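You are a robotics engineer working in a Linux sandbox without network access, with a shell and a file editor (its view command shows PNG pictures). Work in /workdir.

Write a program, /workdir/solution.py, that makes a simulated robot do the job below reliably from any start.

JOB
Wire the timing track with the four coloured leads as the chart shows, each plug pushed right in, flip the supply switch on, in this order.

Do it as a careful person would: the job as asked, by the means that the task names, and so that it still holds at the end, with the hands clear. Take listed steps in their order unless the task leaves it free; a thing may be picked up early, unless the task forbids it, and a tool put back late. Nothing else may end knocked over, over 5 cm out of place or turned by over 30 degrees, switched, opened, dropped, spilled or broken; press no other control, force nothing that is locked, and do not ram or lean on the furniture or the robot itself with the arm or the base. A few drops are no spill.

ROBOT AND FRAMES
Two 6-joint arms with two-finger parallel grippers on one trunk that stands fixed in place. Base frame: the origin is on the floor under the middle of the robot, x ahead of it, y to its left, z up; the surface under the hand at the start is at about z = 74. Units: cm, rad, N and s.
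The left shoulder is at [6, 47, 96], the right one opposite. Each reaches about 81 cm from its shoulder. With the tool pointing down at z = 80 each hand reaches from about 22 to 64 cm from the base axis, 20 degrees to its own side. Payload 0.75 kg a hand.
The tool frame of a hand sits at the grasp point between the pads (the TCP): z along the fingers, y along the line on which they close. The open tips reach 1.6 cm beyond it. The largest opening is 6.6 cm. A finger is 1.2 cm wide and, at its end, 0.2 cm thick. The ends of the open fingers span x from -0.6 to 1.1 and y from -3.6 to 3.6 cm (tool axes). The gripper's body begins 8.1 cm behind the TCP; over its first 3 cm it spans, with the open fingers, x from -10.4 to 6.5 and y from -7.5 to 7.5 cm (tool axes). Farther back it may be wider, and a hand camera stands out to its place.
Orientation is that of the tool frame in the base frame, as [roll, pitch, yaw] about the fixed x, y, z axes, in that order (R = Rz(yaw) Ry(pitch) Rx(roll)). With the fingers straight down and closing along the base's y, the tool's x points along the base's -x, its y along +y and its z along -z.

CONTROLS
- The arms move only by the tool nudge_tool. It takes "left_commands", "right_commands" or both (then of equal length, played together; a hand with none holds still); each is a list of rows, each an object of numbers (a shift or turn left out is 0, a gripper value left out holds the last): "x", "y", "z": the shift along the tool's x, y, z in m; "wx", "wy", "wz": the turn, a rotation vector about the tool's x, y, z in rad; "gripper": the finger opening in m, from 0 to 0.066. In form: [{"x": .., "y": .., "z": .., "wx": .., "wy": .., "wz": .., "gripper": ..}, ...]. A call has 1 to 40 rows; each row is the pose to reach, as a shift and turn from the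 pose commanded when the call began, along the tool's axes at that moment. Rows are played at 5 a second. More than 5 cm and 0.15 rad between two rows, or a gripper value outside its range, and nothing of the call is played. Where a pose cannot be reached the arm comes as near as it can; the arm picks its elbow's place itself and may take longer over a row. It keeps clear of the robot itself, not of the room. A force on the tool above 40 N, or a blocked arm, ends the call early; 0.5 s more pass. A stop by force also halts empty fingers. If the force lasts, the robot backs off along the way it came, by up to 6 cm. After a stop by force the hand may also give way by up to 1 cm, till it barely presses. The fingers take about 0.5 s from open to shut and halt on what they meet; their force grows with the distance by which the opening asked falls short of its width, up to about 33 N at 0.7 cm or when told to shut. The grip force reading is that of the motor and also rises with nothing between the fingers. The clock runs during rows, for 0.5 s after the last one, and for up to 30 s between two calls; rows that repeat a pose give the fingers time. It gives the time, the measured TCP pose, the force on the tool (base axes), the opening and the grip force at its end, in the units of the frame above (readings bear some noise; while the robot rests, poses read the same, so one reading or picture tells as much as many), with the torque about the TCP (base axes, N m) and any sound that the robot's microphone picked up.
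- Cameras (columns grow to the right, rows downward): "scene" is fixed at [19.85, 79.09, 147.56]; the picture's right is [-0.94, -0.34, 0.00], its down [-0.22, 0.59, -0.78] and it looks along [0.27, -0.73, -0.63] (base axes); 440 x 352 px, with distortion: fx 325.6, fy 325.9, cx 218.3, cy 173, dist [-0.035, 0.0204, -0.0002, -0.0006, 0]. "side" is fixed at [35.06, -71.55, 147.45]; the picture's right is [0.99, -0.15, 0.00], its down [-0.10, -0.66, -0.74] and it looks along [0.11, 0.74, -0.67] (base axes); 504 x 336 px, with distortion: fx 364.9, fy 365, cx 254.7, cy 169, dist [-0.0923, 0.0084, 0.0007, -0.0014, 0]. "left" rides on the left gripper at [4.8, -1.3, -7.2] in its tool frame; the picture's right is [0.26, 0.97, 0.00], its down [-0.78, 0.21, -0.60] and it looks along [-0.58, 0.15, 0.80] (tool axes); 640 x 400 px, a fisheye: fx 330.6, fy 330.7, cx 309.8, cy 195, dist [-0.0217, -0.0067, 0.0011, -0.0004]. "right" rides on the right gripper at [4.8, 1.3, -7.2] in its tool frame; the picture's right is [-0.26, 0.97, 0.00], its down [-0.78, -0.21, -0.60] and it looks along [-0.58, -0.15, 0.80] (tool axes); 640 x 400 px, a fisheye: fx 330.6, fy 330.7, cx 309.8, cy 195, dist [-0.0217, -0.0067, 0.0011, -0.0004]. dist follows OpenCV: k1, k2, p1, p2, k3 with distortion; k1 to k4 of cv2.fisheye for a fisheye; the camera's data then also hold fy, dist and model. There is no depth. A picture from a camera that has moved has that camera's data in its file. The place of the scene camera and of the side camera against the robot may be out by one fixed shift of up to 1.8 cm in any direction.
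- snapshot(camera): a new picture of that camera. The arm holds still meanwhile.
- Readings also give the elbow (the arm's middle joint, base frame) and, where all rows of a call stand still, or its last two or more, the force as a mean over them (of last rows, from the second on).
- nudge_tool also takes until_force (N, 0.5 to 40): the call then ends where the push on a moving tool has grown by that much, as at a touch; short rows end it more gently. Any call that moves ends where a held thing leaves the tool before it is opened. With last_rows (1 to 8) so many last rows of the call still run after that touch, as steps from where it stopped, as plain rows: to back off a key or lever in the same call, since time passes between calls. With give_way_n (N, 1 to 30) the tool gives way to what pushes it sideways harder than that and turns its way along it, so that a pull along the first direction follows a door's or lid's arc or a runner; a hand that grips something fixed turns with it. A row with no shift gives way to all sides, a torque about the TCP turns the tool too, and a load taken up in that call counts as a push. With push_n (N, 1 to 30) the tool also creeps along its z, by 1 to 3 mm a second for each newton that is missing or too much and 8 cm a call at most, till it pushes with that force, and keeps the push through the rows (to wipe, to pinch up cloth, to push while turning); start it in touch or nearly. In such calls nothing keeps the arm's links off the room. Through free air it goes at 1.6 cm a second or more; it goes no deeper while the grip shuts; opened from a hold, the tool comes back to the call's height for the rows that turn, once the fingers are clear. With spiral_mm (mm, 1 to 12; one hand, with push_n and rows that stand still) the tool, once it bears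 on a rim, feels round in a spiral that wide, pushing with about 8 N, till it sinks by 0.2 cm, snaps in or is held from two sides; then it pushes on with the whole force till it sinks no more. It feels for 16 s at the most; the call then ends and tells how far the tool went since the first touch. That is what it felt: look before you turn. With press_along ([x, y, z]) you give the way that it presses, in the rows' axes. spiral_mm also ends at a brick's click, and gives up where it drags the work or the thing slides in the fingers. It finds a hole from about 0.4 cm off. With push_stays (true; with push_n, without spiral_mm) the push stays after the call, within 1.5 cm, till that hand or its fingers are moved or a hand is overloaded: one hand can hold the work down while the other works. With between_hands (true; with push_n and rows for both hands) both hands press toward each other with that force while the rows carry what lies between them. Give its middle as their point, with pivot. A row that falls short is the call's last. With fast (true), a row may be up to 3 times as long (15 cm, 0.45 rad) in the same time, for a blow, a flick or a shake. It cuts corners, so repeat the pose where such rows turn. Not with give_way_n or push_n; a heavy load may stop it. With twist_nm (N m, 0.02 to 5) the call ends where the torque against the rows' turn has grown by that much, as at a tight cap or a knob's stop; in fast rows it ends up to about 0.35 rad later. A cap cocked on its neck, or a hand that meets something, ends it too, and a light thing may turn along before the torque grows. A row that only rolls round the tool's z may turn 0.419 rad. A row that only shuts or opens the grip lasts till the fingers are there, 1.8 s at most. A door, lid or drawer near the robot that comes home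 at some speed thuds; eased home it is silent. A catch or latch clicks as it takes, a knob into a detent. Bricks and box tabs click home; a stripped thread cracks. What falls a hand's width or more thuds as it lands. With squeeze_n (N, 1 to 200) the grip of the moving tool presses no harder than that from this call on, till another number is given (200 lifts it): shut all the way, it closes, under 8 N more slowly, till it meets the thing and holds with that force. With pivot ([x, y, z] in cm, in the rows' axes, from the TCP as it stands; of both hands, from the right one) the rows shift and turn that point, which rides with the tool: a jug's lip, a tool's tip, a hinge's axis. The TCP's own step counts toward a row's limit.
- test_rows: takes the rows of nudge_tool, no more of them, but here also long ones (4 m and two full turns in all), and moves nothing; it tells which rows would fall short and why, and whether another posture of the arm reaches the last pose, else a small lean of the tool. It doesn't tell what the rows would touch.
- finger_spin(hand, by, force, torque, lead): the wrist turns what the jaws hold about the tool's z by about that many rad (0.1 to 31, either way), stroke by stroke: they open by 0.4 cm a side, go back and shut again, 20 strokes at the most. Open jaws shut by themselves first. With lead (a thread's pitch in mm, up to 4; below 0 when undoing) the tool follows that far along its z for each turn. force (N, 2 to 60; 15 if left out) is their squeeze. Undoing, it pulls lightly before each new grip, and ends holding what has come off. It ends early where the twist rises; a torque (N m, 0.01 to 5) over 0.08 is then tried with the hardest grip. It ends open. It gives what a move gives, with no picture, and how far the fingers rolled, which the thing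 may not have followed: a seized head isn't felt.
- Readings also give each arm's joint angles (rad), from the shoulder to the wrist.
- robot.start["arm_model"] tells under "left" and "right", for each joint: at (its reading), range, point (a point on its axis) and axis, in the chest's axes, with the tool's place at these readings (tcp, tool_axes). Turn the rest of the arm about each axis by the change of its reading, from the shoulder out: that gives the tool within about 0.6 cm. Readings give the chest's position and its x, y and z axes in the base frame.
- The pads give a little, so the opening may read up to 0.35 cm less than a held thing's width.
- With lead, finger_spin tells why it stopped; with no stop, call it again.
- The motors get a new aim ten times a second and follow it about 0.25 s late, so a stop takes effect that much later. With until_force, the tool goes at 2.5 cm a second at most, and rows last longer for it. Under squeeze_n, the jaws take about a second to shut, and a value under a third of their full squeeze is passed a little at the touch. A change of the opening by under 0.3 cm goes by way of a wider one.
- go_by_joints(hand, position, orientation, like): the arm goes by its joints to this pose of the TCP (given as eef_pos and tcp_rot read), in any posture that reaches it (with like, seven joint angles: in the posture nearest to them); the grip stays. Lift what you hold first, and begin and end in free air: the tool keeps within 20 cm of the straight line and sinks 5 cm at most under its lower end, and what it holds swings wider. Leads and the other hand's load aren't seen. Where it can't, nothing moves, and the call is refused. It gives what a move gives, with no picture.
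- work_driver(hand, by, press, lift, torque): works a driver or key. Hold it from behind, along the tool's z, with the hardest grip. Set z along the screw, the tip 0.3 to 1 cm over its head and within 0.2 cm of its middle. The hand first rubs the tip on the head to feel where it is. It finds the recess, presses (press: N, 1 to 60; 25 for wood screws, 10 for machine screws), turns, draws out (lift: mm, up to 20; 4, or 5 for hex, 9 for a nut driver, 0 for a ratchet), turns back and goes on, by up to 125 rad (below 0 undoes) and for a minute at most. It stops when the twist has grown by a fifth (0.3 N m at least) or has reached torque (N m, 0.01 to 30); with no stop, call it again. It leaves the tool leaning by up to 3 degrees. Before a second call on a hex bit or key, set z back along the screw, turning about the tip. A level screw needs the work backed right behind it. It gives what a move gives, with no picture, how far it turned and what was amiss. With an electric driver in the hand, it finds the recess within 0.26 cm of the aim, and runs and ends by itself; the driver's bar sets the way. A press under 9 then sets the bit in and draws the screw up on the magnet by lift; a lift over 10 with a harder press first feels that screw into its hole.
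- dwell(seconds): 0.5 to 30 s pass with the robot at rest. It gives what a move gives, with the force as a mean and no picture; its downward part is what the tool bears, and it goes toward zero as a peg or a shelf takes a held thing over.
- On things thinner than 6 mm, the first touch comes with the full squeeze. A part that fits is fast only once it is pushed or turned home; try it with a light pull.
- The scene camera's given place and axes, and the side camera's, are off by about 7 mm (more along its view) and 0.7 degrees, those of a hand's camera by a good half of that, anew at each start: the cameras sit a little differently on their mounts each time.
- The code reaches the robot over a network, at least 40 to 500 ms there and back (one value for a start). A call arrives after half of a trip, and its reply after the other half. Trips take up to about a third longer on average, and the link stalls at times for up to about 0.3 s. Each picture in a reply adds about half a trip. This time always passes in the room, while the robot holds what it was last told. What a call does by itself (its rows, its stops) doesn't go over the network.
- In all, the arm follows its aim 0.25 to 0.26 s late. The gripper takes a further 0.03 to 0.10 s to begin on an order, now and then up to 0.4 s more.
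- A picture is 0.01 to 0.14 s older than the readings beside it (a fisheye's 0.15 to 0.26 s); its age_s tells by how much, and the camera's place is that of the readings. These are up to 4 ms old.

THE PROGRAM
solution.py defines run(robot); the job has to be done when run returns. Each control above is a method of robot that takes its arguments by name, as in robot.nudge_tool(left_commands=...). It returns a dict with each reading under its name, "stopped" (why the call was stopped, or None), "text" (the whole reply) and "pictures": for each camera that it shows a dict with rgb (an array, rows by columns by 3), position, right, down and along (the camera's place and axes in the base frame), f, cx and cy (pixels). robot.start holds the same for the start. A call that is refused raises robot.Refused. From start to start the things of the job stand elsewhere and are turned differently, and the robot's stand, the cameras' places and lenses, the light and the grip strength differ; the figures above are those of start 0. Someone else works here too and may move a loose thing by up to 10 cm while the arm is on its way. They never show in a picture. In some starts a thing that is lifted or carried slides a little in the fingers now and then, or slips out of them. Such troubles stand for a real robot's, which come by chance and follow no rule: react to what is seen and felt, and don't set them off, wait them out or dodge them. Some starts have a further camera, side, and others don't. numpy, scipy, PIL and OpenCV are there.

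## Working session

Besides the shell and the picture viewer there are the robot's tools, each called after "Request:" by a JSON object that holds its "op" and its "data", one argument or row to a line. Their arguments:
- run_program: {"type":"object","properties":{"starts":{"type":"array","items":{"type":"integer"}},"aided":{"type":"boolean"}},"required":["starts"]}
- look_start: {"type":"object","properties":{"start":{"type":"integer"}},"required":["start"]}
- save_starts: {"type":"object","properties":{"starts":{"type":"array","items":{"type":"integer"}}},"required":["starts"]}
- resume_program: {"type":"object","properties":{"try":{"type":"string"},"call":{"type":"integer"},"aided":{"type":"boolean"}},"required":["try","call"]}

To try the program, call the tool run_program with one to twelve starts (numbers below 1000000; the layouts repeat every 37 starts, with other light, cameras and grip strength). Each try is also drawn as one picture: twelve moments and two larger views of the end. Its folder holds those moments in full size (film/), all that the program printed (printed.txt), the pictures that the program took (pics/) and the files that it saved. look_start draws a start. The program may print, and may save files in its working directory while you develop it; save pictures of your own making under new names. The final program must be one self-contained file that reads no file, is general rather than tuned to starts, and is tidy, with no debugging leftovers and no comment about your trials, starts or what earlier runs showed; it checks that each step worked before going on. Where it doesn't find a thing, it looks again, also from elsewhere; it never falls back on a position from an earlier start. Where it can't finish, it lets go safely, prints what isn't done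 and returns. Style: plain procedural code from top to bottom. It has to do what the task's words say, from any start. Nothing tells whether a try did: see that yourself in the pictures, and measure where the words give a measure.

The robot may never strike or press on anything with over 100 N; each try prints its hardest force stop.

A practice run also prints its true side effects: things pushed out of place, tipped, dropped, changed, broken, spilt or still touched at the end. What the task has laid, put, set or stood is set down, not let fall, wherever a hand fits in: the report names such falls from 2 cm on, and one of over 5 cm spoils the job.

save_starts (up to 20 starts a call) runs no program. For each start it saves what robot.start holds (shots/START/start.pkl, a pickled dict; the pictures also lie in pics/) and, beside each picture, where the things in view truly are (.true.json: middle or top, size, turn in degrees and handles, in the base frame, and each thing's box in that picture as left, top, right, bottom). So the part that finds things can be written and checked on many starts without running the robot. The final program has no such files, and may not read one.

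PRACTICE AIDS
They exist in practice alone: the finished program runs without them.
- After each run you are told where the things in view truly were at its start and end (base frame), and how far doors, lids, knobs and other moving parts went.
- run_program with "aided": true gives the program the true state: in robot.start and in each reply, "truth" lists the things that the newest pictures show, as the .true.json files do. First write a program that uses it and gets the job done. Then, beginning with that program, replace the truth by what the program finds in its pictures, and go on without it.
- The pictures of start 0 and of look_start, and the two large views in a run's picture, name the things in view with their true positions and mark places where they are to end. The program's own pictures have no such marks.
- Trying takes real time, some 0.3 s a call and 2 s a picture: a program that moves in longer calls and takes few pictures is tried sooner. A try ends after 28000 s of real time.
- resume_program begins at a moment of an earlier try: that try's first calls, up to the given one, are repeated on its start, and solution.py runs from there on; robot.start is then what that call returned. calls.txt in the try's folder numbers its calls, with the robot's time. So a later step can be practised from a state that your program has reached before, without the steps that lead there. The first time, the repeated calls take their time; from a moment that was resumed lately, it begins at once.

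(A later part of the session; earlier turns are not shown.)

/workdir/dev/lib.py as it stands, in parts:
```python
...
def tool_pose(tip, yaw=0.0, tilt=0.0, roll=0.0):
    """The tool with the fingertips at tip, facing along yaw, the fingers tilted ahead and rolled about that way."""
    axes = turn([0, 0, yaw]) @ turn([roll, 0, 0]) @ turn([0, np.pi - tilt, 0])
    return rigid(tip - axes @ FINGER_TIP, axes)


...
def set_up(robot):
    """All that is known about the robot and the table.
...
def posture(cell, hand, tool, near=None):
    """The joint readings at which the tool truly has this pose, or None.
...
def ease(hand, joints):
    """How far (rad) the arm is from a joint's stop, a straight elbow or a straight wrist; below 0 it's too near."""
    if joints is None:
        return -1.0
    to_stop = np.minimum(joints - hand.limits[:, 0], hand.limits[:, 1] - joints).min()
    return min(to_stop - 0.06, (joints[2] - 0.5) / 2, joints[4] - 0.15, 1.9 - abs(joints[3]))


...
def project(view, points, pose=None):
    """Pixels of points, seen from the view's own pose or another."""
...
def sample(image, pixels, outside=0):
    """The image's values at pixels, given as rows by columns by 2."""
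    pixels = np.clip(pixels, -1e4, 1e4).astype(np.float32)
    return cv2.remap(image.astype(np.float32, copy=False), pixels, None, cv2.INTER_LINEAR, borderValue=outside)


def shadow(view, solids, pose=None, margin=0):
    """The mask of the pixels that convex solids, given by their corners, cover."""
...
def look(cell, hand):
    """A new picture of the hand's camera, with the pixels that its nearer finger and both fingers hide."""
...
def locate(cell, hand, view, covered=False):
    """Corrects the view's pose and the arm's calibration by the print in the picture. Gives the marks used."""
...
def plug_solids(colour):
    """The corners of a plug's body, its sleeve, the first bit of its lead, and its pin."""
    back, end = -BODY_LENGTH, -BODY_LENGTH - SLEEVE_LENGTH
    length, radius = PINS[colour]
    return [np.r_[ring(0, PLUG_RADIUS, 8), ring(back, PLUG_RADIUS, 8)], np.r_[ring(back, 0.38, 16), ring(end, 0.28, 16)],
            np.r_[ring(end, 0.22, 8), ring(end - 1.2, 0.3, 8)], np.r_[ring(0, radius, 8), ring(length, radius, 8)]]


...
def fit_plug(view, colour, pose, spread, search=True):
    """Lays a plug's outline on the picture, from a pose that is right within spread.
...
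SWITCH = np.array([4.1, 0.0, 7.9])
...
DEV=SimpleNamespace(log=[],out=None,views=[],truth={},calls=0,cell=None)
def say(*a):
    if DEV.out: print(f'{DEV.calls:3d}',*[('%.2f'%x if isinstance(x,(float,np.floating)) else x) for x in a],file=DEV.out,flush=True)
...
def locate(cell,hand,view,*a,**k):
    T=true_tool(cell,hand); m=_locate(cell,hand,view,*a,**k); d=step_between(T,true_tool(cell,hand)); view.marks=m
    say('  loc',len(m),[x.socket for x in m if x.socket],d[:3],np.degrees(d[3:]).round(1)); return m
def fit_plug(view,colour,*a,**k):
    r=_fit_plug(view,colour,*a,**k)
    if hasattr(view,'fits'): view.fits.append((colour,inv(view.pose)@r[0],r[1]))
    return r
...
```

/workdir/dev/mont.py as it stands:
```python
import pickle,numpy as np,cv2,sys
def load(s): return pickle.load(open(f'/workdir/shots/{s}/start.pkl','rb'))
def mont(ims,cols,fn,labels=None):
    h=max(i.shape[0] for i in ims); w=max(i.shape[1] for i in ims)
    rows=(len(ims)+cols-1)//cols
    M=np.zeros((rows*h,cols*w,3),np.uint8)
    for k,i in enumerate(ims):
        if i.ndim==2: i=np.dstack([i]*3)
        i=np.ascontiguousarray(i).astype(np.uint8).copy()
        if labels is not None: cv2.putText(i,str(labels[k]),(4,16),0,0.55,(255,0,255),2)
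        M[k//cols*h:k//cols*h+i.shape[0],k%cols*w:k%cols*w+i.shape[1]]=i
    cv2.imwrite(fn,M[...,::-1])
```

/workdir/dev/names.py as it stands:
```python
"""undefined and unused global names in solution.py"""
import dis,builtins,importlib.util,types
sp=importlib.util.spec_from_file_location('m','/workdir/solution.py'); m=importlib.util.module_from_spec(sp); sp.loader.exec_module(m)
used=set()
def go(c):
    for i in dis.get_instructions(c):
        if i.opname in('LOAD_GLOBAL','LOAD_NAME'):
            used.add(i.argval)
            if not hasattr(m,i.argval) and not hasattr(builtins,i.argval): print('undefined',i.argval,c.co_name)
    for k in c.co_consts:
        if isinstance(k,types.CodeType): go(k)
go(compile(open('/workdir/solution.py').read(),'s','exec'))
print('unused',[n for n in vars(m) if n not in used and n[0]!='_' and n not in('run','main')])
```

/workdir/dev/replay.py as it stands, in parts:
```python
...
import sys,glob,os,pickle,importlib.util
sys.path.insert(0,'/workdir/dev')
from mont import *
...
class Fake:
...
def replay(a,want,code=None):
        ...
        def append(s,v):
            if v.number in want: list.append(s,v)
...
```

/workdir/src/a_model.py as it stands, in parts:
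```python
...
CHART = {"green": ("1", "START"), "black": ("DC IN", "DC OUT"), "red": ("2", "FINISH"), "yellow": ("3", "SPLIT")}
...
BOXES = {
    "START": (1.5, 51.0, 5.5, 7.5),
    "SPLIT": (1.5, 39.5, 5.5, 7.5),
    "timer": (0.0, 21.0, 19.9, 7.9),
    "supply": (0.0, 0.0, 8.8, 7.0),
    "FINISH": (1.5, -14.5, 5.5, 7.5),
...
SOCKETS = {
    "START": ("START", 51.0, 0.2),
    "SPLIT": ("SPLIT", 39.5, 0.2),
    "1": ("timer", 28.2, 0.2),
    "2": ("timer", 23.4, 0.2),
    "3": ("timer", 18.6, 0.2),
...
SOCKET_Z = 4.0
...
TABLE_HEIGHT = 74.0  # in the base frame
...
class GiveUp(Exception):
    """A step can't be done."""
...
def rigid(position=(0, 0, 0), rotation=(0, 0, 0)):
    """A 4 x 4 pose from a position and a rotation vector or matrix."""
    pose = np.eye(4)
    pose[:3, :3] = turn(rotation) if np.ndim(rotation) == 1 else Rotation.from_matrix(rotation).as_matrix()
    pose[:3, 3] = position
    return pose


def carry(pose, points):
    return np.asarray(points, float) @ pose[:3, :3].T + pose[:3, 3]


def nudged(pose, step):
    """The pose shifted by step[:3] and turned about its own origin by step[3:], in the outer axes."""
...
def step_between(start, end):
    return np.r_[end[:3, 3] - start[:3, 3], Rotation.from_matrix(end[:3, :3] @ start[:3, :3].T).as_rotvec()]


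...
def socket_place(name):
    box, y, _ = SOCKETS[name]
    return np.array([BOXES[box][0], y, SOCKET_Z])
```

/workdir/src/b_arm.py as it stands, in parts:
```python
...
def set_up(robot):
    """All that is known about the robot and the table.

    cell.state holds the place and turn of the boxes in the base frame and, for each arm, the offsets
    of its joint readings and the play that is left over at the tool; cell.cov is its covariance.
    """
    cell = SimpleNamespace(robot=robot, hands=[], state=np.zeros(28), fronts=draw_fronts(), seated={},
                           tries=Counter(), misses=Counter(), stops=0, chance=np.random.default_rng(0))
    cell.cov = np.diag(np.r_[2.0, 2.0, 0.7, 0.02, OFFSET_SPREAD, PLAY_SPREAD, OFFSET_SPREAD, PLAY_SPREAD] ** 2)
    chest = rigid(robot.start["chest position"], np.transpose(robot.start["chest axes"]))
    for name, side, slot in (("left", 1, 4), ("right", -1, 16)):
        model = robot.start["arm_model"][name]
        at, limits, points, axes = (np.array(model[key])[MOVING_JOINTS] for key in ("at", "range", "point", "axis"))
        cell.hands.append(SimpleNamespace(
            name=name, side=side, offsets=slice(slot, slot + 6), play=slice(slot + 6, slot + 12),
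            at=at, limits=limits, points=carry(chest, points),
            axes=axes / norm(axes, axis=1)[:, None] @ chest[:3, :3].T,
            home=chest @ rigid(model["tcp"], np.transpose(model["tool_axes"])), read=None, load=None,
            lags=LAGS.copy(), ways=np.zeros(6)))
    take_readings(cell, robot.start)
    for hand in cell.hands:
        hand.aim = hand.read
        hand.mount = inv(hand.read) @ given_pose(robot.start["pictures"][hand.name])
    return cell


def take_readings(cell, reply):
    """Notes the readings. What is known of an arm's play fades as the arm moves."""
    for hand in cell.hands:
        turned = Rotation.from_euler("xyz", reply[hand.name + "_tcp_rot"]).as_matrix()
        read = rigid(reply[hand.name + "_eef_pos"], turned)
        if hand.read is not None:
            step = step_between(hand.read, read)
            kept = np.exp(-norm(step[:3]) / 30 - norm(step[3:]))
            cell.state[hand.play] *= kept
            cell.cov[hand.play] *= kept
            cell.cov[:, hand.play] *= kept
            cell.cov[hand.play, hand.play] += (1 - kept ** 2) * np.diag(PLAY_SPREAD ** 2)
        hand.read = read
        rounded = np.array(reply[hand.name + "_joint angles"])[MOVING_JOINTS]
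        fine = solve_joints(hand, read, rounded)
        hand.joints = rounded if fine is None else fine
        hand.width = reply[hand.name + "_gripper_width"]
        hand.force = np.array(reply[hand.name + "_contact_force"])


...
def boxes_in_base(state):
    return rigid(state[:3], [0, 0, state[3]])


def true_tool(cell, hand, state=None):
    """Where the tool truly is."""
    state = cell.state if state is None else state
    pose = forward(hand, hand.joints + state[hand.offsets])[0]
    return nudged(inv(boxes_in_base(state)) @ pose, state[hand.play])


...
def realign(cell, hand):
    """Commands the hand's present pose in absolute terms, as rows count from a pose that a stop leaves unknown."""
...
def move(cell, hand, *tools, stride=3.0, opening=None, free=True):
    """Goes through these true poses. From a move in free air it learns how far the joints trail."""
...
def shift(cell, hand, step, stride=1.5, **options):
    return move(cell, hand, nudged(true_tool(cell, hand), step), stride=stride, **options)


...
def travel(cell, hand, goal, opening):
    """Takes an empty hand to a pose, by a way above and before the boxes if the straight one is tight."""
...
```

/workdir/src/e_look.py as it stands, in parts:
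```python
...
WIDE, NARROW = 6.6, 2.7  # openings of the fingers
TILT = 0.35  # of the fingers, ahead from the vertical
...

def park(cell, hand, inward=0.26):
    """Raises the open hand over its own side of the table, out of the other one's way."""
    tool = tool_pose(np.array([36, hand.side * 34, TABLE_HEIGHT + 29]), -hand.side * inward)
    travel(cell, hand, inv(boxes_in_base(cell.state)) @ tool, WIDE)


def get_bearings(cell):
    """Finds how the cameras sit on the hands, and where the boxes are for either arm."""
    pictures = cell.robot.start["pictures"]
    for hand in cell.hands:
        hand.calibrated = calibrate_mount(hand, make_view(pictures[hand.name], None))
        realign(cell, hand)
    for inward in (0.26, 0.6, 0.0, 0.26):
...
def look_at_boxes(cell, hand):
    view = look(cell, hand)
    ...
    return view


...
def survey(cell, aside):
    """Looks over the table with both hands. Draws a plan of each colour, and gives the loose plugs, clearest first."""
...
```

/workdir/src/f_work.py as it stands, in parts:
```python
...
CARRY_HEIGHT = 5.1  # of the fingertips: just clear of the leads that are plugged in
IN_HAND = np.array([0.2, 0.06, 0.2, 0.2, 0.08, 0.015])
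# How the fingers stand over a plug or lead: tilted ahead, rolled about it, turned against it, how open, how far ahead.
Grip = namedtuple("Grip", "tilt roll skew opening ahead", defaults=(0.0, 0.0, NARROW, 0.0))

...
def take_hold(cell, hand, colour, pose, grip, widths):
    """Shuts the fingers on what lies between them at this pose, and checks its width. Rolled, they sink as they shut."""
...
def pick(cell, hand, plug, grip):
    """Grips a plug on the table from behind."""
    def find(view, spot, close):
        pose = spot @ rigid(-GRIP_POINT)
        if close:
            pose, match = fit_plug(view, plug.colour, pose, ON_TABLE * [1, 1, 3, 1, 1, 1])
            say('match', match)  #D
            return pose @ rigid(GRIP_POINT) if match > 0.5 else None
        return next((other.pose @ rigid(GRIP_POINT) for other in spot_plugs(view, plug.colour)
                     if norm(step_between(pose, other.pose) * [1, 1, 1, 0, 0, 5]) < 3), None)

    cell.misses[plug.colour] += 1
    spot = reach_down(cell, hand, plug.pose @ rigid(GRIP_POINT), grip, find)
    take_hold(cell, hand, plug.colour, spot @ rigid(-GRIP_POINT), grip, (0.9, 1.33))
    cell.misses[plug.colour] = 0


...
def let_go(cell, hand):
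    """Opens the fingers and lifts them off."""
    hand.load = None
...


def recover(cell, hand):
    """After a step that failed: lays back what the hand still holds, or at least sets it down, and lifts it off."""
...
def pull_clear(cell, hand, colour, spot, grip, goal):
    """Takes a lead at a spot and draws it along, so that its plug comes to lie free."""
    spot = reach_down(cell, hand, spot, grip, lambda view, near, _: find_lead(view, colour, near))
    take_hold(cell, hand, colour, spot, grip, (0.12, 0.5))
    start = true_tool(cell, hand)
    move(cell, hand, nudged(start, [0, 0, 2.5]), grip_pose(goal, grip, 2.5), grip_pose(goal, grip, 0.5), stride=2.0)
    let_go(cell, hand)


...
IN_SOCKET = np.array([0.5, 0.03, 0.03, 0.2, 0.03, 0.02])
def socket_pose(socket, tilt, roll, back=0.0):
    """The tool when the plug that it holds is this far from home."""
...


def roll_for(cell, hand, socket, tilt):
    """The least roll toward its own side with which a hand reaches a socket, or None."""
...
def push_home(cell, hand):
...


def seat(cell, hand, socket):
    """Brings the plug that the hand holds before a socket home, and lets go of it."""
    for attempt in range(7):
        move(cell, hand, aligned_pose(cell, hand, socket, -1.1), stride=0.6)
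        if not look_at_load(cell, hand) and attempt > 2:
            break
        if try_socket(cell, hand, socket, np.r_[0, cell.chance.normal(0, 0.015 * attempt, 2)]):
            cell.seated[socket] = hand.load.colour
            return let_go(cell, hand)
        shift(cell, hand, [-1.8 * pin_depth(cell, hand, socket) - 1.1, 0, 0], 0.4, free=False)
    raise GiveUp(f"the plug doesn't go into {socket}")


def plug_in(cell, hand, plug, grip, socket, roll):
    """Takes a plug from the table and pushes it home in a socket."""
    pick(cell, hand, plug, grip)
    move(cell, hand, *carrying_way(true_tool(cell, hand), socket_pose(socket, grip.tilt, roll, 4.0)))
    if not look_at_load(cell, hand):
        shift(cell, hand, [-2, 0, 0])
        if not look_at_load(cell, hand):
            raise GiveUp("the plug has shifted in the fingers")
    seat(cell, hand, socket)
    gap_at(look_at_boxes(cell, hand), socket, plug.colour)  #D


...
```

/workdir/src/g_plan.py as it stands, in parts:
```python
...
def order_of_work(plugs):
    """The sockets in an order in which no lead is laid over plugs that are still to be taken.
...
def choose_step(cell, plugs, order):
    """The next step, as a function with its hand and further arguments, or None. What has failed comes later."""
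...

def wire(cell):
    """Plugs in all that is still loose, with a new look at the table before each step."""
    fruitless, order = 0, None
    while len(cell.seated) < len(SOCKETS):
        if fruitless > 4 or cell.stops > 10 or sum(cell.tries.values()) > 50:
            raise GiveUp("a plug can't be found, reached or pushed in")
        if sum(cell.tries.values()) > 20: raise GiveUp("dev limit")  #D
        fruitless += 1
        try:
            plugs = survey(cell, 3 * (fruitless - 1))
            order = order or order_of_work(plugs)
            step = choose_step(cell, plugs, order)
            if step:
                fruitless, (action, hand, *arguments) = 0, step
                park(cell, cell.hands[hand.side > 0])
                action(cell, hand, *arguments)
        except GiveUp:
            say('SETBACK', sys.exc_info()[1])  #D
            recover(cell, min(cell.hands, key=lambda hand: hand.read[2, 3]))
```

Request:
{"op": "run_program", "data": {
  "starts": [41,43]
}}

```text
start 41: the program ran to its end; ended at 27 s after 20 calls; force stops 0; side effects: none; picture: runs/019_start41/film.png
truly, at the start (base frame, cm): yellow lead middle [28.3, 4.9, 74.2]; yellow plug middle [30.8, 30.1, 74.6], turned -6.0 degrees; yellow plug middle [25.8, -20.2, 74.6], turned -6.0 degrees; black lead middle [34.9, 13.1, 74.2]; black plug middle [35.8, 38.1, 74.6], turned -2.0 degrees; black plug middle [33.9, -11.9, 74.6], turned -2.0 degrees; red lead middle [44.5, 11.1, 74.2]; red plug middle [48.4, 36.0, 74.6], turned -9.0 degrees; red plug middle [40.6, -13.9, 74.6], turned -9.0 degrees; green lead middle [49.2, 13.5, 74.2]; green plug middle [53.1, 38.4, 74.6], turned -9.0 degrees; green plug middle [45.3, -11.5, 74.6], turned -9.0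 degrees; supply switch middle [59.1, -8.0, 81.5], turned to -12.0 degrees (shut -12.0, open 12.0)
truly, at the end (base frame, cm): yellow lead middle [28.3, 4.9, 74.2]; yellow plug middle [30.8, 30.1, 74.6], turned -6.0 degrees; yellow plug middle [25.8, -20.2, 74.6], turned -6.0 degrees; black lead middle [34.9, 13.1, 74.2]; black plug middle [35.8, 38.1, 74.6], turned -2.0 degrees; black plug middle [33.9, -11.9, 74.6], turned -2.0 degrees; red lead middle [44.5, 11.1, 74.2]; red plug middle [48.4, 36.0, 74.6], turned -9.0 degrees; red plug middle [40.6, -13.9, 74.6], turned -9.0 degrees; green lead middle [49.2, 13.5, 74.2]; green plug middle [53.1, 38.4, 74.6], turned -9.0 degrees; green plug middle [45.3, -11.5, 74.6], turned -9.0 degrees; supply switch middle [59.1, -8.0, 81.5], turned to -12.0 degrees (shut -12.0, open 12.0); playmat middle [58.5, -38.3, 76.0], its own corners [[51.8, -29.4, 74.5], [50.1, -46.7, 74.5], [62.9, -44.3, 74.5], [63.8, -29.4, 74.5]], 27% lying open; mat tray middle [58.5, -38.5, 75.7], turned -90.0 degrees; wiring chart middle [87.6, 4.4, 87.3], turned -93.0 degrees
truly, parts that move: supply switch turns from -12 (shut) to 12 (open) degrees: -12 at the start, -12 to -12 on the way, -12 at the end
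                                            ~~~~~~~~~^^^^^^
  File "solution.py", line 1500, in switch_on
    move(cell, hand, tool_pose(SWITCH + [-0.7, 0, 2], 0, TILT), opening=0)
    ~~~~^^^^^^^^^^^^^^^^^^^^^^^^^^^^^^^^^^^^^^^^^^^^^^^^^^^^^^^^^^^^^^^^^^
  File "solution.py", line 417, in move
    start, path = hand.joints, joint_path(cell, hand, tools, stride)
                               ~~~~~~~~~~^^^^^^^^^^^^^^^^^^^^^^^^^^^
  File "solution.py", line 411, in joint_path
    raise GiveUp(f"the {hand.name} arm doesn't reach that far")
<run_path>.GiveUp: the right arm doesn't reach that far

start 43: the program ran to its end; ended at 39 s after 32 calls; force stops 0; side effects: none; picture: runs/019_start43/film.png
truly, at the start (base frame, cm): yellow lead middle [30.7, -14.8, 74.2]; yellow plug middle [27.0, 10.2, 74.6], turned 8.0 degrees; yellow plug middle [34.4, -39.8, 74.6], turned 8.0 degrees; black lead middle [34.6, 5.1, 74.2]; black plug middle [33.7, 30.1, 74.6], turned 2.0 degrees; black plug middle [35.5, -19.9, 74.6], turned 2.0 degrees; red lead middle [40.2, -3.6, 74.2]; red plug middle [44.9, 21.2, 74.6], turned -11.0 degrees; red plug middle [35.5, -28.5, 74.6], turned -11.0 degrees; green lead middle [47.2, -13.8, 74.2]; green plug middle [46.4, 11.4, 74.6], turned -2.0 degrees; green plug middle [49.7, -38.9, 74.6], turned 7.0 degrees; supply switch middle [54.1, -23.0, 81.5], turned to -12.0 degrees (shut -12.0, open 12.0)
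truly, at the end (base frame, cm): yellow lead middle [30.7, -14.8, 74.2]; yellow plug middle [27.0, 10.2, 74.6], turned 8.0 degrees; black lead middle [34.6, 5.1, 74.2]; black plug middle [33.7, 30.1, 74.6], turned 2.0 degrees; black plug middle [35.5, -19.9, 74.6], turned 2.0 degrees; red lead middle [40.2, -3.6, 74.2]; red plug middle [44.9, 21.2, 74.6], turned -11.0 degrees; red plug middle [35.5, -28.5, 74.6], turned -11.0 degrees; green lead middle [47.2, -13.8, 74.2]; green plug middle [46.4, 11.4, 74.6], turned -2.0 degrees; green plug middle [49.7, -38.9, 74.6], turned 7.0 degrees; supply switch middle [54.0, -23.0, 81.5], turned to 12.0 degrees (shut -12.0, open 12.0); playmat middle [53.5, -53.3, 76.0], its own corners [[46.8, -44.4, 74.5], [45.2, -61.7, 74.5], [57.9, -59.3, 74.5], [58.9, -44.4, 74.5]], 27% lying open; mat tray middle [53.5, -53.5, 75.7], turned -90.0 degrees; wiring chart middle [83.5, -14.1, 87.3], turned -98.0 degrees
truly, parts that move: supply switch turns from -12 (shut) to 12 (open) degrees: -12 at the start, -12 to 12 on the way, 12 at the end
```

```bash
cd /workdir; dev/tr 019_start43 15 32; python3 dev/replay.py 019_start43 15-32; cd dev; python3 - <<'E'
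import lib; from lib import *; from mont import *
cell=set_up(SimpleNamespace(start=load(0))); h=cell.hands[1]
for O in ([55,-8],[55,-13],[50,-13],[50,-23]):
    cell.state[:3]=*O,74; print(O)
    for yaw in (0,.35,.7):
        print('  ',yaw,['%.2f/%.2f'%tuple(ease(h,posture(cell,h,tool_pose(SWITCH+[-.7,0,z],yaw,t))) for z in (-1,3)) for t in (.2,.35,.5,.65)])
E
```

```text
 15 loc 20 ['DC OUT', 'FINISH'] [-0.11 0.51 -0.1] [-1.5 -1.5 1.8]
 16 mv r 5 tip [-9.93 3.1 7.13] yaw 40 err [0.06 0.12 0.12] F [-6. -4. 3.] w 6.59 
 17 loc 20 ['DC IN'] [0.04 0.05 0.08] [0.2 -0.1 -0.1]
 18 mv r 8 tip [-14.08 -11.23 28.72] yaw 15 err [-0.07 -0.07 -0.15] F [0. 1. -4.] w 6.59 
 19 mv r 7 tip [-0.1 0.21 13.05] yaw -0 err [-0.21 0.21 0.15] F [-8. -6. 0.] w 6.59 
 20 loc 9 [] [0.04 0.12 -0.02] [0.1 -0. 0.]
 21 mv r 3 tip [3.35 0.14 9.76] yaw 0 err [-0.05 0.15 -0.14] F [-9. -4. 1.] w 0.00 
 23 mv r 6 tip [3.29 0.11 8.47] yaw 0 err [-0.1 0.12 -0.03] F [1. 1. 3.] w 0.00 
 24 mv r 3 tip [3.32 0.13 8.27] yaw 0 err [-0.08 0.13 0.07] F [1. 1. 5.] w 0.00 
 25 mv r 3 tip [3.23 0.11 7.83] yaw 0 err [-0.17 0.12 -0.07] F [-6. -2. 4.] w 0.00 ['heard: click']
 26 mv r 3 tip [3.11 -0.02 10.93] yaw 0 err [-0.11 -0.13 0.11] F [-1. 0. -5.] w 0.00 
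 27 mv r 2 tip [-0.12 -0.21 12.93] yaw -0 err [-0.21 -0.2 0.04] F [11. 5. -3.] w 6.59 
 28 loc 9 [] [0.07 0.04 0.] [-0. -0.1 0.]
 29 mv r 11 tip [-0.1 -2.96 12.86] yaw 52 err [-0.06 0.07 -0.14] F [-10. -2. 0.] w 6.59 
 30 loc 0 [] [0. 0. 0.] [0. 0. 0.]
 31 mv r 7 tip [3.02 -3.94 12.02] yaw 80 err [0.02 0.07 0.02] F [-10. -2. 0.] w 6.59 
 32 loc 0 [] [0. 0. 0.] [0. 0. 0.]
 32 END real 48 cpu 2 sim 39.20
 32 state [49.82 -22.83 74.08 0.] [0.3 0. -0.3 -1.4 1.1 0.5] [0.9 0.1 -0.1 -2.3 -0. 0.3] [4.98 -1.14 -7.24] [5.19 1.21 -7.07]
[55, -8]
   0 ['-1.00/-1.00', '-0.03/-1.00', '0.15/0.13', '0.23/0.24']
   0.35 ['-1.00/-1.00', '0.08/0.04', '0.24/0.22', '0.32/0.33']
   0.7 ['-1.00/-1.00', '0.10/0.06', '0.26/0.24', '0.30/0.35']
[55, -13]
   0 ['0.02/-0.04', '0.19/0.17', '0.30/0.28', '0.35/0.36']
   0.35 ['0.07/0.02', '0.24/0.22', '0.35/0.34', '0.27/0.36']
   0.7 ['0.07/0.03', '0.24/0.22', '0.36/0.34', '0.23/0.32']
[50, -13]
   0 ['0.25/0.23', '0.35/0.33', '0.42/0.41', '0.46/0.48']
   0.35 ['0.28/0.26', '0.39/0.37', '0.41/0.46', '0.21/0.29']
   0.7 ['0.28/0.26', '0.40/0.38', '0.36/0.46', '0.11/0.20']
[50, -23]
   0 ['0.44/0.42', '0.52/0.50', '0.39/0.48', '0.28/0.35']
   0.35 ['0.46/0.44', '0.49/0.53', '0.25/0.35', '0.02/0.11']
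   0.7 ['0.45/0.43', '0.50/0.52', '0.28/0.38', '0.09/0.17']
```

View /workdir/view/a.png

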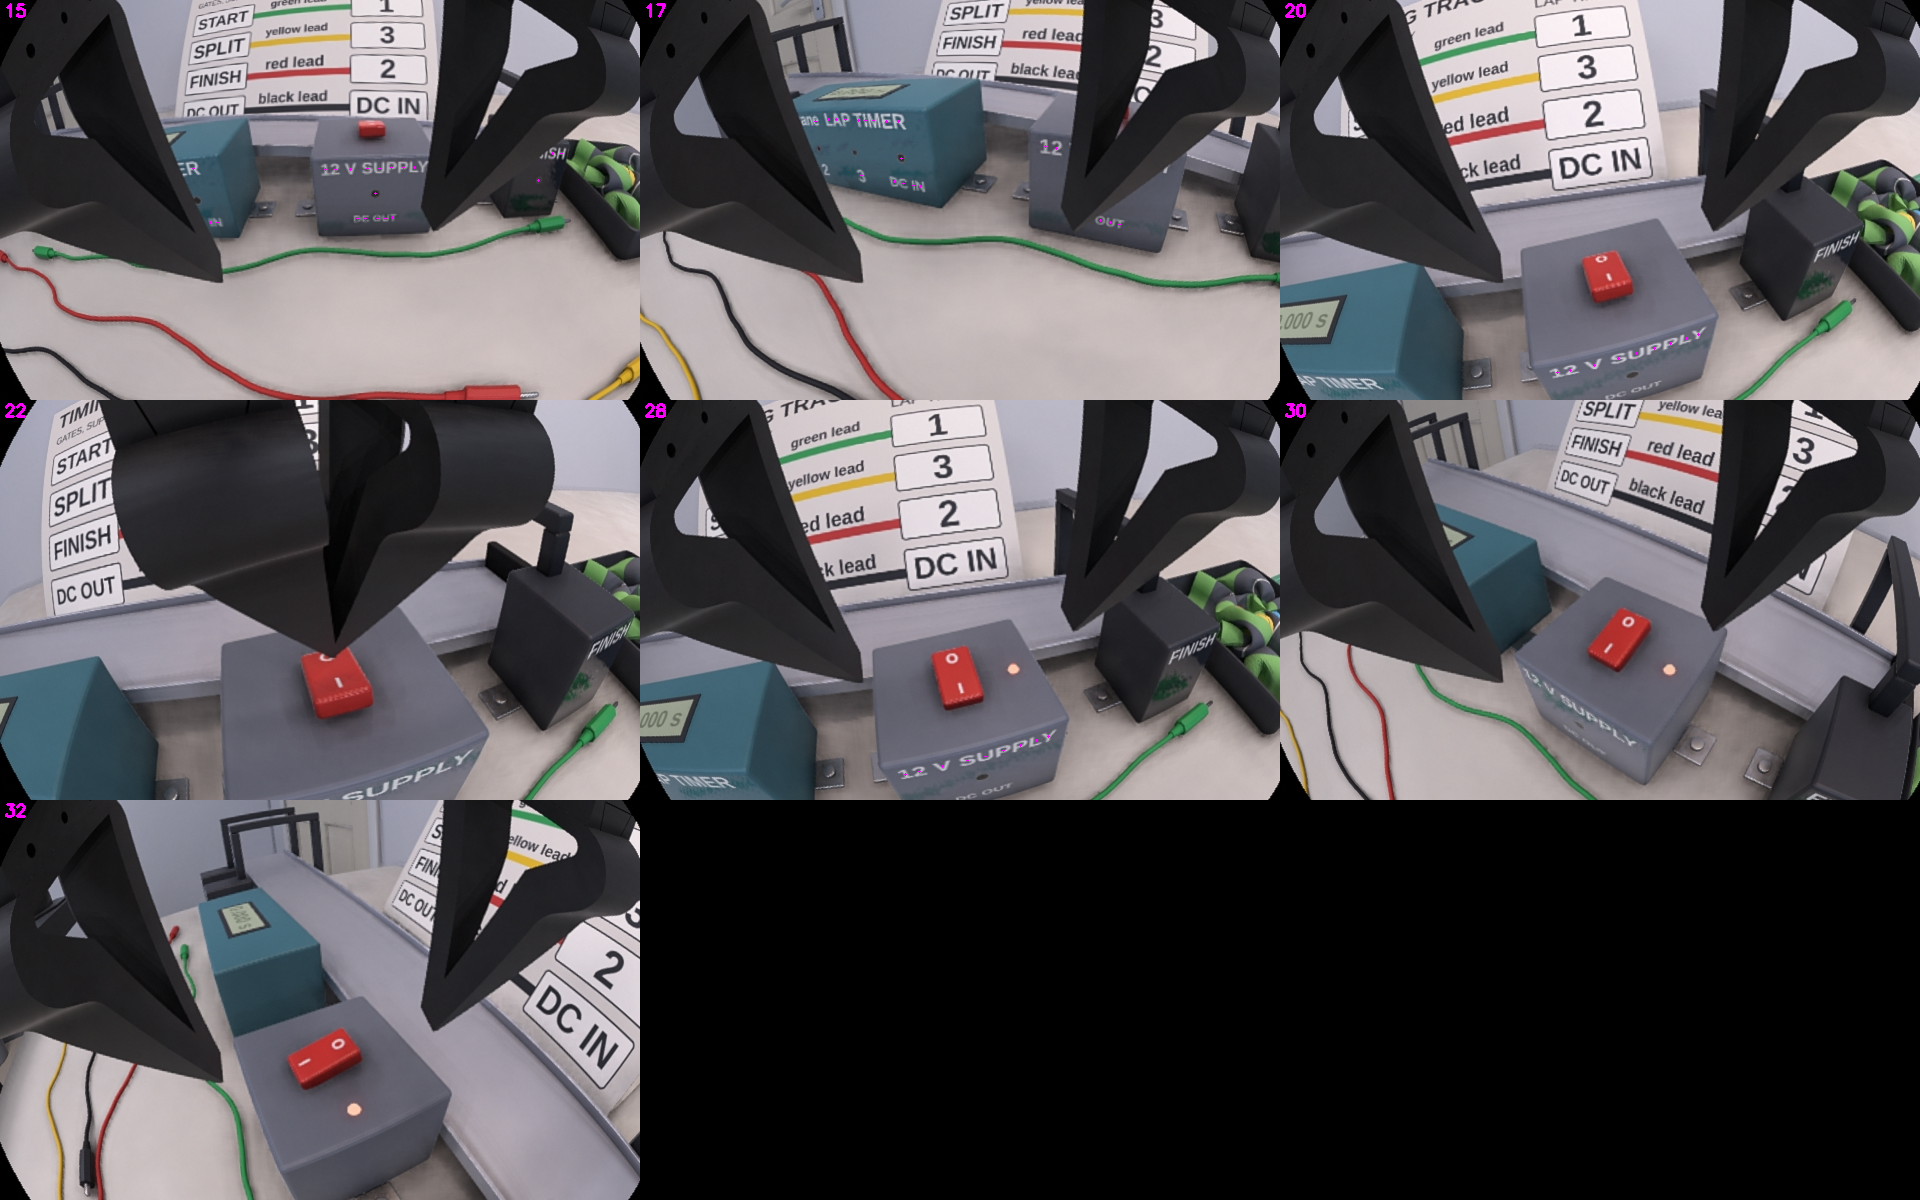

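```bash
cd /workdir/dev; cat > /tmp/t.py <<'E'
import sys; sys.path.insert(0,'/workdir/dev')
from replay import *
m=replay('019_start43',{20,28}); S=[]
for v in m.DEV.views:
  for z in (7.0,7.9):
    x,y=np.mgrid[9:-1:-1/40,5:-5:-1/40]; im=np.clip(m.sample(v.rgb,m.project(v,np.dstack([x,y,0*x+z]))),0,255).astype(np.uint8); im[::40,::4]=255; im[::4,::40]=255; S.append(im)
mont(S,4,'/workdir/view/a.png',['20 z7','20 z7.9','28 z7','28 z7.9'])
E
python3 /tmp/t.py
```

```text
(no output)
```

View /workdir/view/a.png

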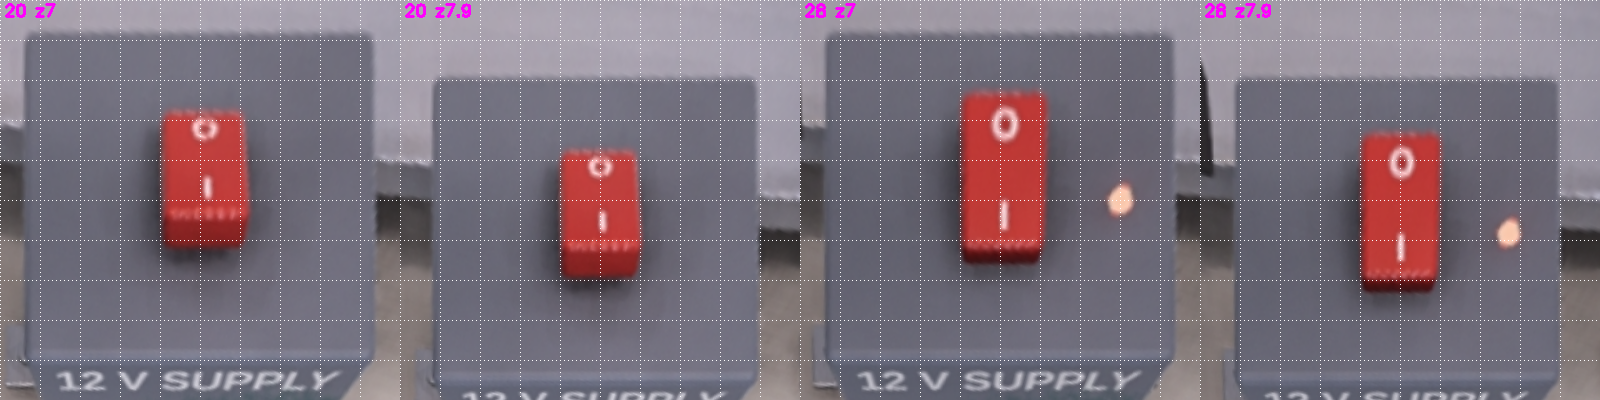

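```bash
cd /workdir; cat > src/h_switch.py <<'E'
# ---------------------------------------------------------------- the switch

ROCKER = np.array([3.55, 0.0, 8.0])  # where the fingertips are when they have pressed its "on" end down
LAMP = np.array([3.9, -3.0, 7.0])


def lamp_is_lit(cell, hand):
    travel(cell, hand, tool_pose(ROCKER + [-4.5, 0, 4.5], 0.1, 0.45), WIDE)
    view = look_at_boxes(cell, hand)
    x, y = np.mgrid[-1.2:1.2:25j, -0.9:0.9:19j]
    patch = sample(view.rgb, project(view, LAMP + np.dstack([x, y, 0 * x]))).reshape(-1, 3)
    red, green, blue = (patch / np.median(patch, axis=0)).T
    say('lamp', np.sum((red > 1.25 * blue) & (green > 1.15)))  #D
    return np.sum((red > 1.25 * blue) & (green > 1.15)) > 8


def switch_on(cell):
    """Presses the rocker with the shut fingers, a little deeper each time, until it clicks and the lamp is lit."""
    hand = cell.hands[1]
    make_room(cell, hand)
    for deepest in (0.7, 1.0, 1.3, None):
        if lamp_is_lit(cell, hand):
            return
        if deepest is None:
            raise GiveUp("the supply's lamp doesn't light")
        move(cell, hand, tool_pose(ROCKER + [0, 0, 2.2], 0.1, 0.5), opening=0)
        with suppress(GiveUp):
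            for depth in np.arange(-0.3, deepest, 0.3):
                if "click" in move(cell, hand, tool_pose(ROCKER - [0, 0, depth], 0.1, 0.5), stride=0.3, free=False):
                    break
        shift(cell, hand, [0, 0, 3], free=False)


def run(robot):
    cell = set_up(robot)
    try:
        get_bearings(cell)
        wire(cell)
        switch_on(cell)
    except GiveUp as reason:
        missing = [f"plug the {colour_for(socket)} lead into {socket}" for socket in SOCKETS if socket not in cell.seated]
        print(f"Stopped, as {reason}. Not done: {', '.join(missing + ['switch the supply on'])}.")
    for hand in sorted(cell.hands, key=lambda hand: hand.read[2, 3]):
        with suppress(GiveUp):
            park(cell, hand)
E
cat > /tmp/e3.py <<'E'
import sys; sys.path.insert(0,'/workdir/dev'); from ed import *
sub('src/a_model.py','''    return np.array([BOXES[box][0], y, SOCKET_Z])
''','''    return np.array([BOXES[box][0], y, SOCKET_Z])


def colour_for(socket):
    return next(colour for colour, sockets in CHART.items() if socket in sockets)
''')
f='src/b_arm.py'
sub(f,'''seated={},
                           tries=Counter(), misses=Counter(), stops=0, chance''','''seated={},
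                           unchecked=[], popped=False, tries=Counter(), misses=Counter(), stops=0,
                           chance''')
sub(f,'''    """Notes the readings. What is known of an arm's play fades as the arm moves."""
''','''    """Notes the readings. What is known of an arm's play fades as the arm moves. A pop is a plug coming out."""
    if "pop" in str(reply.get("heard")):
        cell.popped = True
        cell.unchecked += [socket for socket in cell.seated if socket not in cell.unchecked]
''')
f='src/e_look.py'
fn(f,'park','''
def park(cell, hand, inward=0.26):
    """Raises the open hand over its own side of the table, out of the other one's way."""
    tool = tool_pose(np.array([36, hand.side * 34, TABLE_HEIGHT + 29]), -hand.side * inward)
    tool = inv(boxes_in_base(cell.state)) @ tool
    if norm(step_between(true_tool(cell, hand), tool) * [1, 1, 1, 20, 20, 20]) > 3:
        travel(cell, hand, tool, WIDE)


def make_room(cell, hand):
    park(cell, cell.hands[hand.side > 0])
''')
f='src/f_work.py'
sub(f,"IN_HAND = np.array([0.2, 0.06, 0.2, 0.2, 0.08, 0.015])\n","IN_HAND = np.array([0.2, 0.06, 0.2, 0.2, 0.08, 0.015])\nPLUG_WIDTHS, LEAD_WIDTHS = (0.9, 1.33), (0.12, 0.5)  # what the opening reads with them in the fingers\n")
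sub(f,"grip, (0.9, 1.33))","grip, PLUG_WIDTHS)")
sub(f,"grip, (0.12, 0.5))","grip, LEAD_WIDTHS)")
sub(f,'''    for attempt in range(7):
        move(cell, hand, aligned''','''    cell.unchecked.append(socket)
    for attempt in range(7):
        move(cell, hand, aligned''')
sub(f,"    gap_at(look_at_boxes(cell, hand), socket, plug.colour)  #D\n","")
fn(f,'gap_at','''
def gap_at(view, socket):
    """How far the plug stands out of its socket in this view; None if none is seen there."""
    colour = colour_for(socket)
    pose, match = fit_plug(view, colour, rigid(socket_place(socket)), IN_SOCKET)
    body = shadow(view, [carry(pose, plug_solids(colour)[0])]) & ~view.hidden
    say('gap', socket, socket_place(socket)[0] - pose[0, 3], match, view.colours[colour][body].mean())  #D
    if match > 0.55 and view.colours[colour][body].sum() > 0.6 * body.sum():
        return socket_place(socket)[0] - pose[0, 3]
    return None


def approach_for(cell, socket):
    """The hand that reaches a socket best, with its tilt and roll."""
    ways = [(hand, tilt, roll_for(cell, hand, socket, tilt)) for hand, tilt in product(cell.hands, (TILT, 0.5, 0.65))]
    ways = [way for way in ways if way[2] is not None]
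    if not ways:
        raise GiveUp(f"no hand reaches {socket}")
    return min(ways, key=lambda way: way[1] + abs(way[2]) - 0.01 * way[0].side * (SOCKETS[socket][1] + cell.state[1]))


def check_socket(cell, socket):
    """Looks whether a socket's plug is right in, and pushes it home if it stands out."""
    (hand, tilt, roll), empty = approach_for(cell, socket), cell.popped
    make_room(cell, hand)
    for aside in (0, 2, -1):
        above = nudged(socket_pose(socket, tilt, roll, 1.0) @ rigid([0, 0, -6]), [0, hand.side * aside, 0])
        travel(cell, hand, above, 4.0)
        view = look(cell, hand)
        empty |= any(mark.socket == socket for mark in locate(cell, hand, view))
        gap = gap_at(view, socket)
        if gap is not None and abs(gap) < 0.27:
            cell.seated[socket] = colour_for(socket)
            return
        if gap is not None and gap > 0:
            tool = socket_pose(socket, tilt, roll, gap)
            move(cell, hand, tool @ rigid([0, 0, -3]), tool, stride=1.0, opening=NARROW, free=False)
            take_hold(cell, hand, colour_for(socket), rigid(socket_place(socket) - [gap, 0, 0]), Grip(tilt), PLUG_WIDTHS)
            push_home(cell, hand)
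            realign(cell, hand)
            let_go(cell, hand)
    if empty:
        cell.seated.pop(socket, None)
''')
f='src/g_plan.py'
fn(f,'wire','''
def wire(cell):
    """Plugs all in, with a new look at the table before each step. Each socket is checked at once and at the end."""
    fruitless, order, verified = 0, None, False
    while not verified or cell.unchecked or len(cell.seated) < len(SOCKETS):
        if fruitless > 4 or cell.stops > 10 or sum(cell.tries.values()) > 50:
            raise GiveUp("a plug can't be found, reached or pushed in")
        if sum(cell.tries.values()) > 18: raise GiveUp("dev limit")  #D
        try:
            if cell.unchecked:
                check_socket(cell, cell.unchecked.pop(0))
            elif len(cell.seated) == len(SOCKETS):
                cell.unchecked, verified = list(SOCKETS), True
            else:
                fruitless, verified = fruitless + 1, False
                plugs = survey(cell, 3 * (fruitless - 1))
                order = order or order_of_work(plugs)
                step = choose_step(cell, plugs, order)
                if step:
                    fruitless, (action, hand, *arguments) = 0, step
                    make_room(cell, hand)
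                    action(cell, hand, *arguments)
        except GiveUp:
            say('SETBACK', sys.exc_info()[1])  #D
            recover(cell, min(cell.hands, key=lambda hand: hand.read[2, 3]))
''')
E
python3 /tmp/e3.py; dev/build.sh; python3 dev/names.py; tail -c 200 src/f_work.py | od -c | tail -3; python3 dev/dry.py; tail -3 /tmp/trace.txt | cut -c1-200
cat > dev/sm <<'E'
#!/bin/bash
# sm RUNPREFIX: short summary
for d in /workdir/runs/$1*; do echo "== $(basename $d)"; grep -hE "STEP|SETBACK|RESULT|gap|END|lost|lamp|Error|REFUSED|pop|thud" $d/trace.txt | sed -E 's/ +/ /g; s/\[ /[/g; s/ \]/]/g; s/ 0\. 0\. 2\.7 0\.//; s/ 0\. 0\.\]/]/g; s/ ypr//g; s/(plug_in.*\]) .* (-?[0-9.e-]+)$/\1 \2/' | awk '/ gap /{g=g" "$(NF-2)"/"$(NF-1); next} {if(g){print "   gap"g; g=""} print}' | cut -c1-150; done
E
chmod +x dev/sm
```

```text
unused []
0000260   t   e   d   .   p   o   p   (   s   o   c   k   e   t   ,    
0000300   N   o   n   e   )  \n  \n  \n
0000310
Stopped, as the left camera doesn't find the boxes. Not done: plug the green lead into START, plug the yellow lead into SPLIT, plug the green lead into 1, plug the red lead into 2, plug the yellow lead into 3, plug the black lead into DC IN, plug the black lead into DC OUT, plug the red lead into FINISH, switch the supply on.
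 45   mv l 2 tip [-19.53  43.96  29.09] yaw -15 err [-0.04 -0.03  0.09] F [-1.  0. -0.] w 6.58   
 45 END real 3 cpu 4 sim 0.00
 45 state [ 55.5 -10.   74.    0. ] [0. 0. 0. 0. 0. 0.] [0. 0. 0. 0. 0. 0.] [ 4.7  -1.64 -7.27] [ 4.66  1.09 -7.34]
```

Request:
{"op": "run_program", "data": {
  "starts": [79,100]
}}

```text
start 79: the program ran to its end; ended at 742 s after 552 calls; force stops 0; side effects: none; picture: runs/020_start79/film.png
truly, at the start (base frame, cm): yellow lead middle [21.9, -5.8, 74.2]; yellow plug middle [24.1, 18.9, 74.6], turned -15.0 degrees; yellow plug middle [21.2, -30.7, 74.6], turned -7.0 degrees; black lead middle [27.5, 6.3, 74.2]; black plug middle [27.4, 31.0, 74.6], turned 0.0 degrees; black plug middle [25.9, -18.3, 74.6], turned -12.0 degrees; red lead middle [36.1, -1.8, 74.2]; red plug middle [36.2, 23.4, 74.6], turned 0.0 degrees; red plug middle [35.9, -27.1, 74.6], turned 0.0 degrees; green lead middle [42.7, 2.0, 74.2]; green plug middle [42.0, 27.2, 74.6], turned 2.0 degrees; green plug middle [43.5, -23.3, 74.6], turned 2.0 degrees; supply switch middle [54.1, -13.0, 81.5], turned to -12.0 degrees (shut -12.0, open 12.0)
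truly, at the end (base frame, cm): yellow lead middle [21.9, -5.8, 74.2]; yellow plug middle [24.1, 18.9, 74.6], turned -15.0 degrees; yellow plug middle [21.2, -30.7, 74.6], turned -7.0 degrees; black lead middle [35.6, -6.3, 75.9]; black plug middle [48.5, 0.8, 78.0], turned -92.0 degrees; black plug middle [48.5, -13.0, 78.0], turned 88.0 degrees; red lead middle [41.2, -9.0, 75.8]; red plug middle [48.7, 10.4, 78.0], turned -91.0 degrees; red plug middle [50.3, -27.5, 78.0], turned 90.0 degrees; green lead middle [37.1, 26.9, 75.8]; green plug middle [50.2, 38.0, 78.0], turned -90.0 degrees; supply switch middle [54.1, -13.0, 81.5], turned to -12.0 degrees (shut -12.0, open 12.0); playmat middle [53.5, -43.3, 76.0], its own corners [[46.8, -34.4, 74.5], [45.1, -51.7, 74.5], [57.9, -49.3, 74.5], [58.8, -34.4, 74.5]], 27% lying open; mat tray middle [53.5, -43.5, 75.7], turned -90.0 degrees
truly, parts that move: supply switch turns from -12 (shut) to 12 (open) degrees: -12 at the start, -12 to -12 on the way, -12 at the end
Stopped, as dev limit. Not done: plug the yellow lead into SPLIT, plug the yellow lead into 3, switch the supply on.

start 100: the program ran to its end; ended at 516 s after 358 calls; force stops 0; side effects: none; picture: runs/020_start100/film.png
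truly, at the start (base frame, cm): yellow lead middle [30.2, 10.1, 74.2]; yellow plug middle [30.3, 35.3, 74.6], turned 0.0 degrees; yellow plug middle [30.1, -15.2, 74.6], turned 0.0 degrees; black lead middle [41.8, 1.0, 74.2]; black plug middle [41.9, 26.1, 74.6], turned 0.0 degrees; black plug middle [41.6, -24.0, 74.6], turned 0.0 degrees; red lead middle [47.9, 4.4, 74.2]; red plug middle [49.3, 27.6, 74.6], turned -33.0 degrees; red plug middle [48.5, -19.6, 74.6], turned -15.0 degrees; green lead middle [52.5, 20.5, 74.3]; green plug middle [55.7, 45.3, 74.6], turned -10.0 degrees; green plug middle [46.3, -3.4, 74.6], turned -20.0 degrees; supply switch middle [59.1, -8.0, 81.5], turned to -12.0 degrees (shut -12.0, open 12.0)
truly, at the end (base frame, cm): yellow lead middle [42.0, 21.7, 75.8]; yellow plug middle [55.2, 31.5, 78.0], turned -90.0 degrees; yellow plug middle [53.7, 10.6, 78.0], turned 90.0 degrees; black lead middle [40.7, -1.4, 75.9]; black plug middle [53.5, 5.8, 78.0], turned -91.0 degrees; black plug middle [53.5, -8.0, 78.0], turned 91.0 degrees; red lead middle [46.8, -2.3, 76.0]; red plug middle [53.7, 15.4, 78.0], turned -90.0 degrees; red plug middle [55.2, -22.4, 78.0], turned 89.0 degrees; green lead middle [45.3, 26.6, 76.2]; green plug middle [55.1, 43.0, 78.0], turned -91.0 degrees; green plug middle [53.7, 20.2, 78.0], turned -90.0 degrees; supply switch middle [58.9, -8.0, 81.5], turned to 12.0 degrees (shut -12.0, open 12.0); playmat middle [58.5, -38.3, 76.0], its own corners [[51.8, -29.4, 74.5], [50.1, -46.7, 74.5], [62.9, -44.3, 74.5], [63.8, -29.4, 74.5]], 27% lying open; mat tray middle [58.5, -38.5, 75.7], turned -90.0 degrees
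truly, parts that move: supply switch turns from -12 (shut) to 12 (open) degrees: -12 at the start, -12 to 12 on the way, 12 at the end
```

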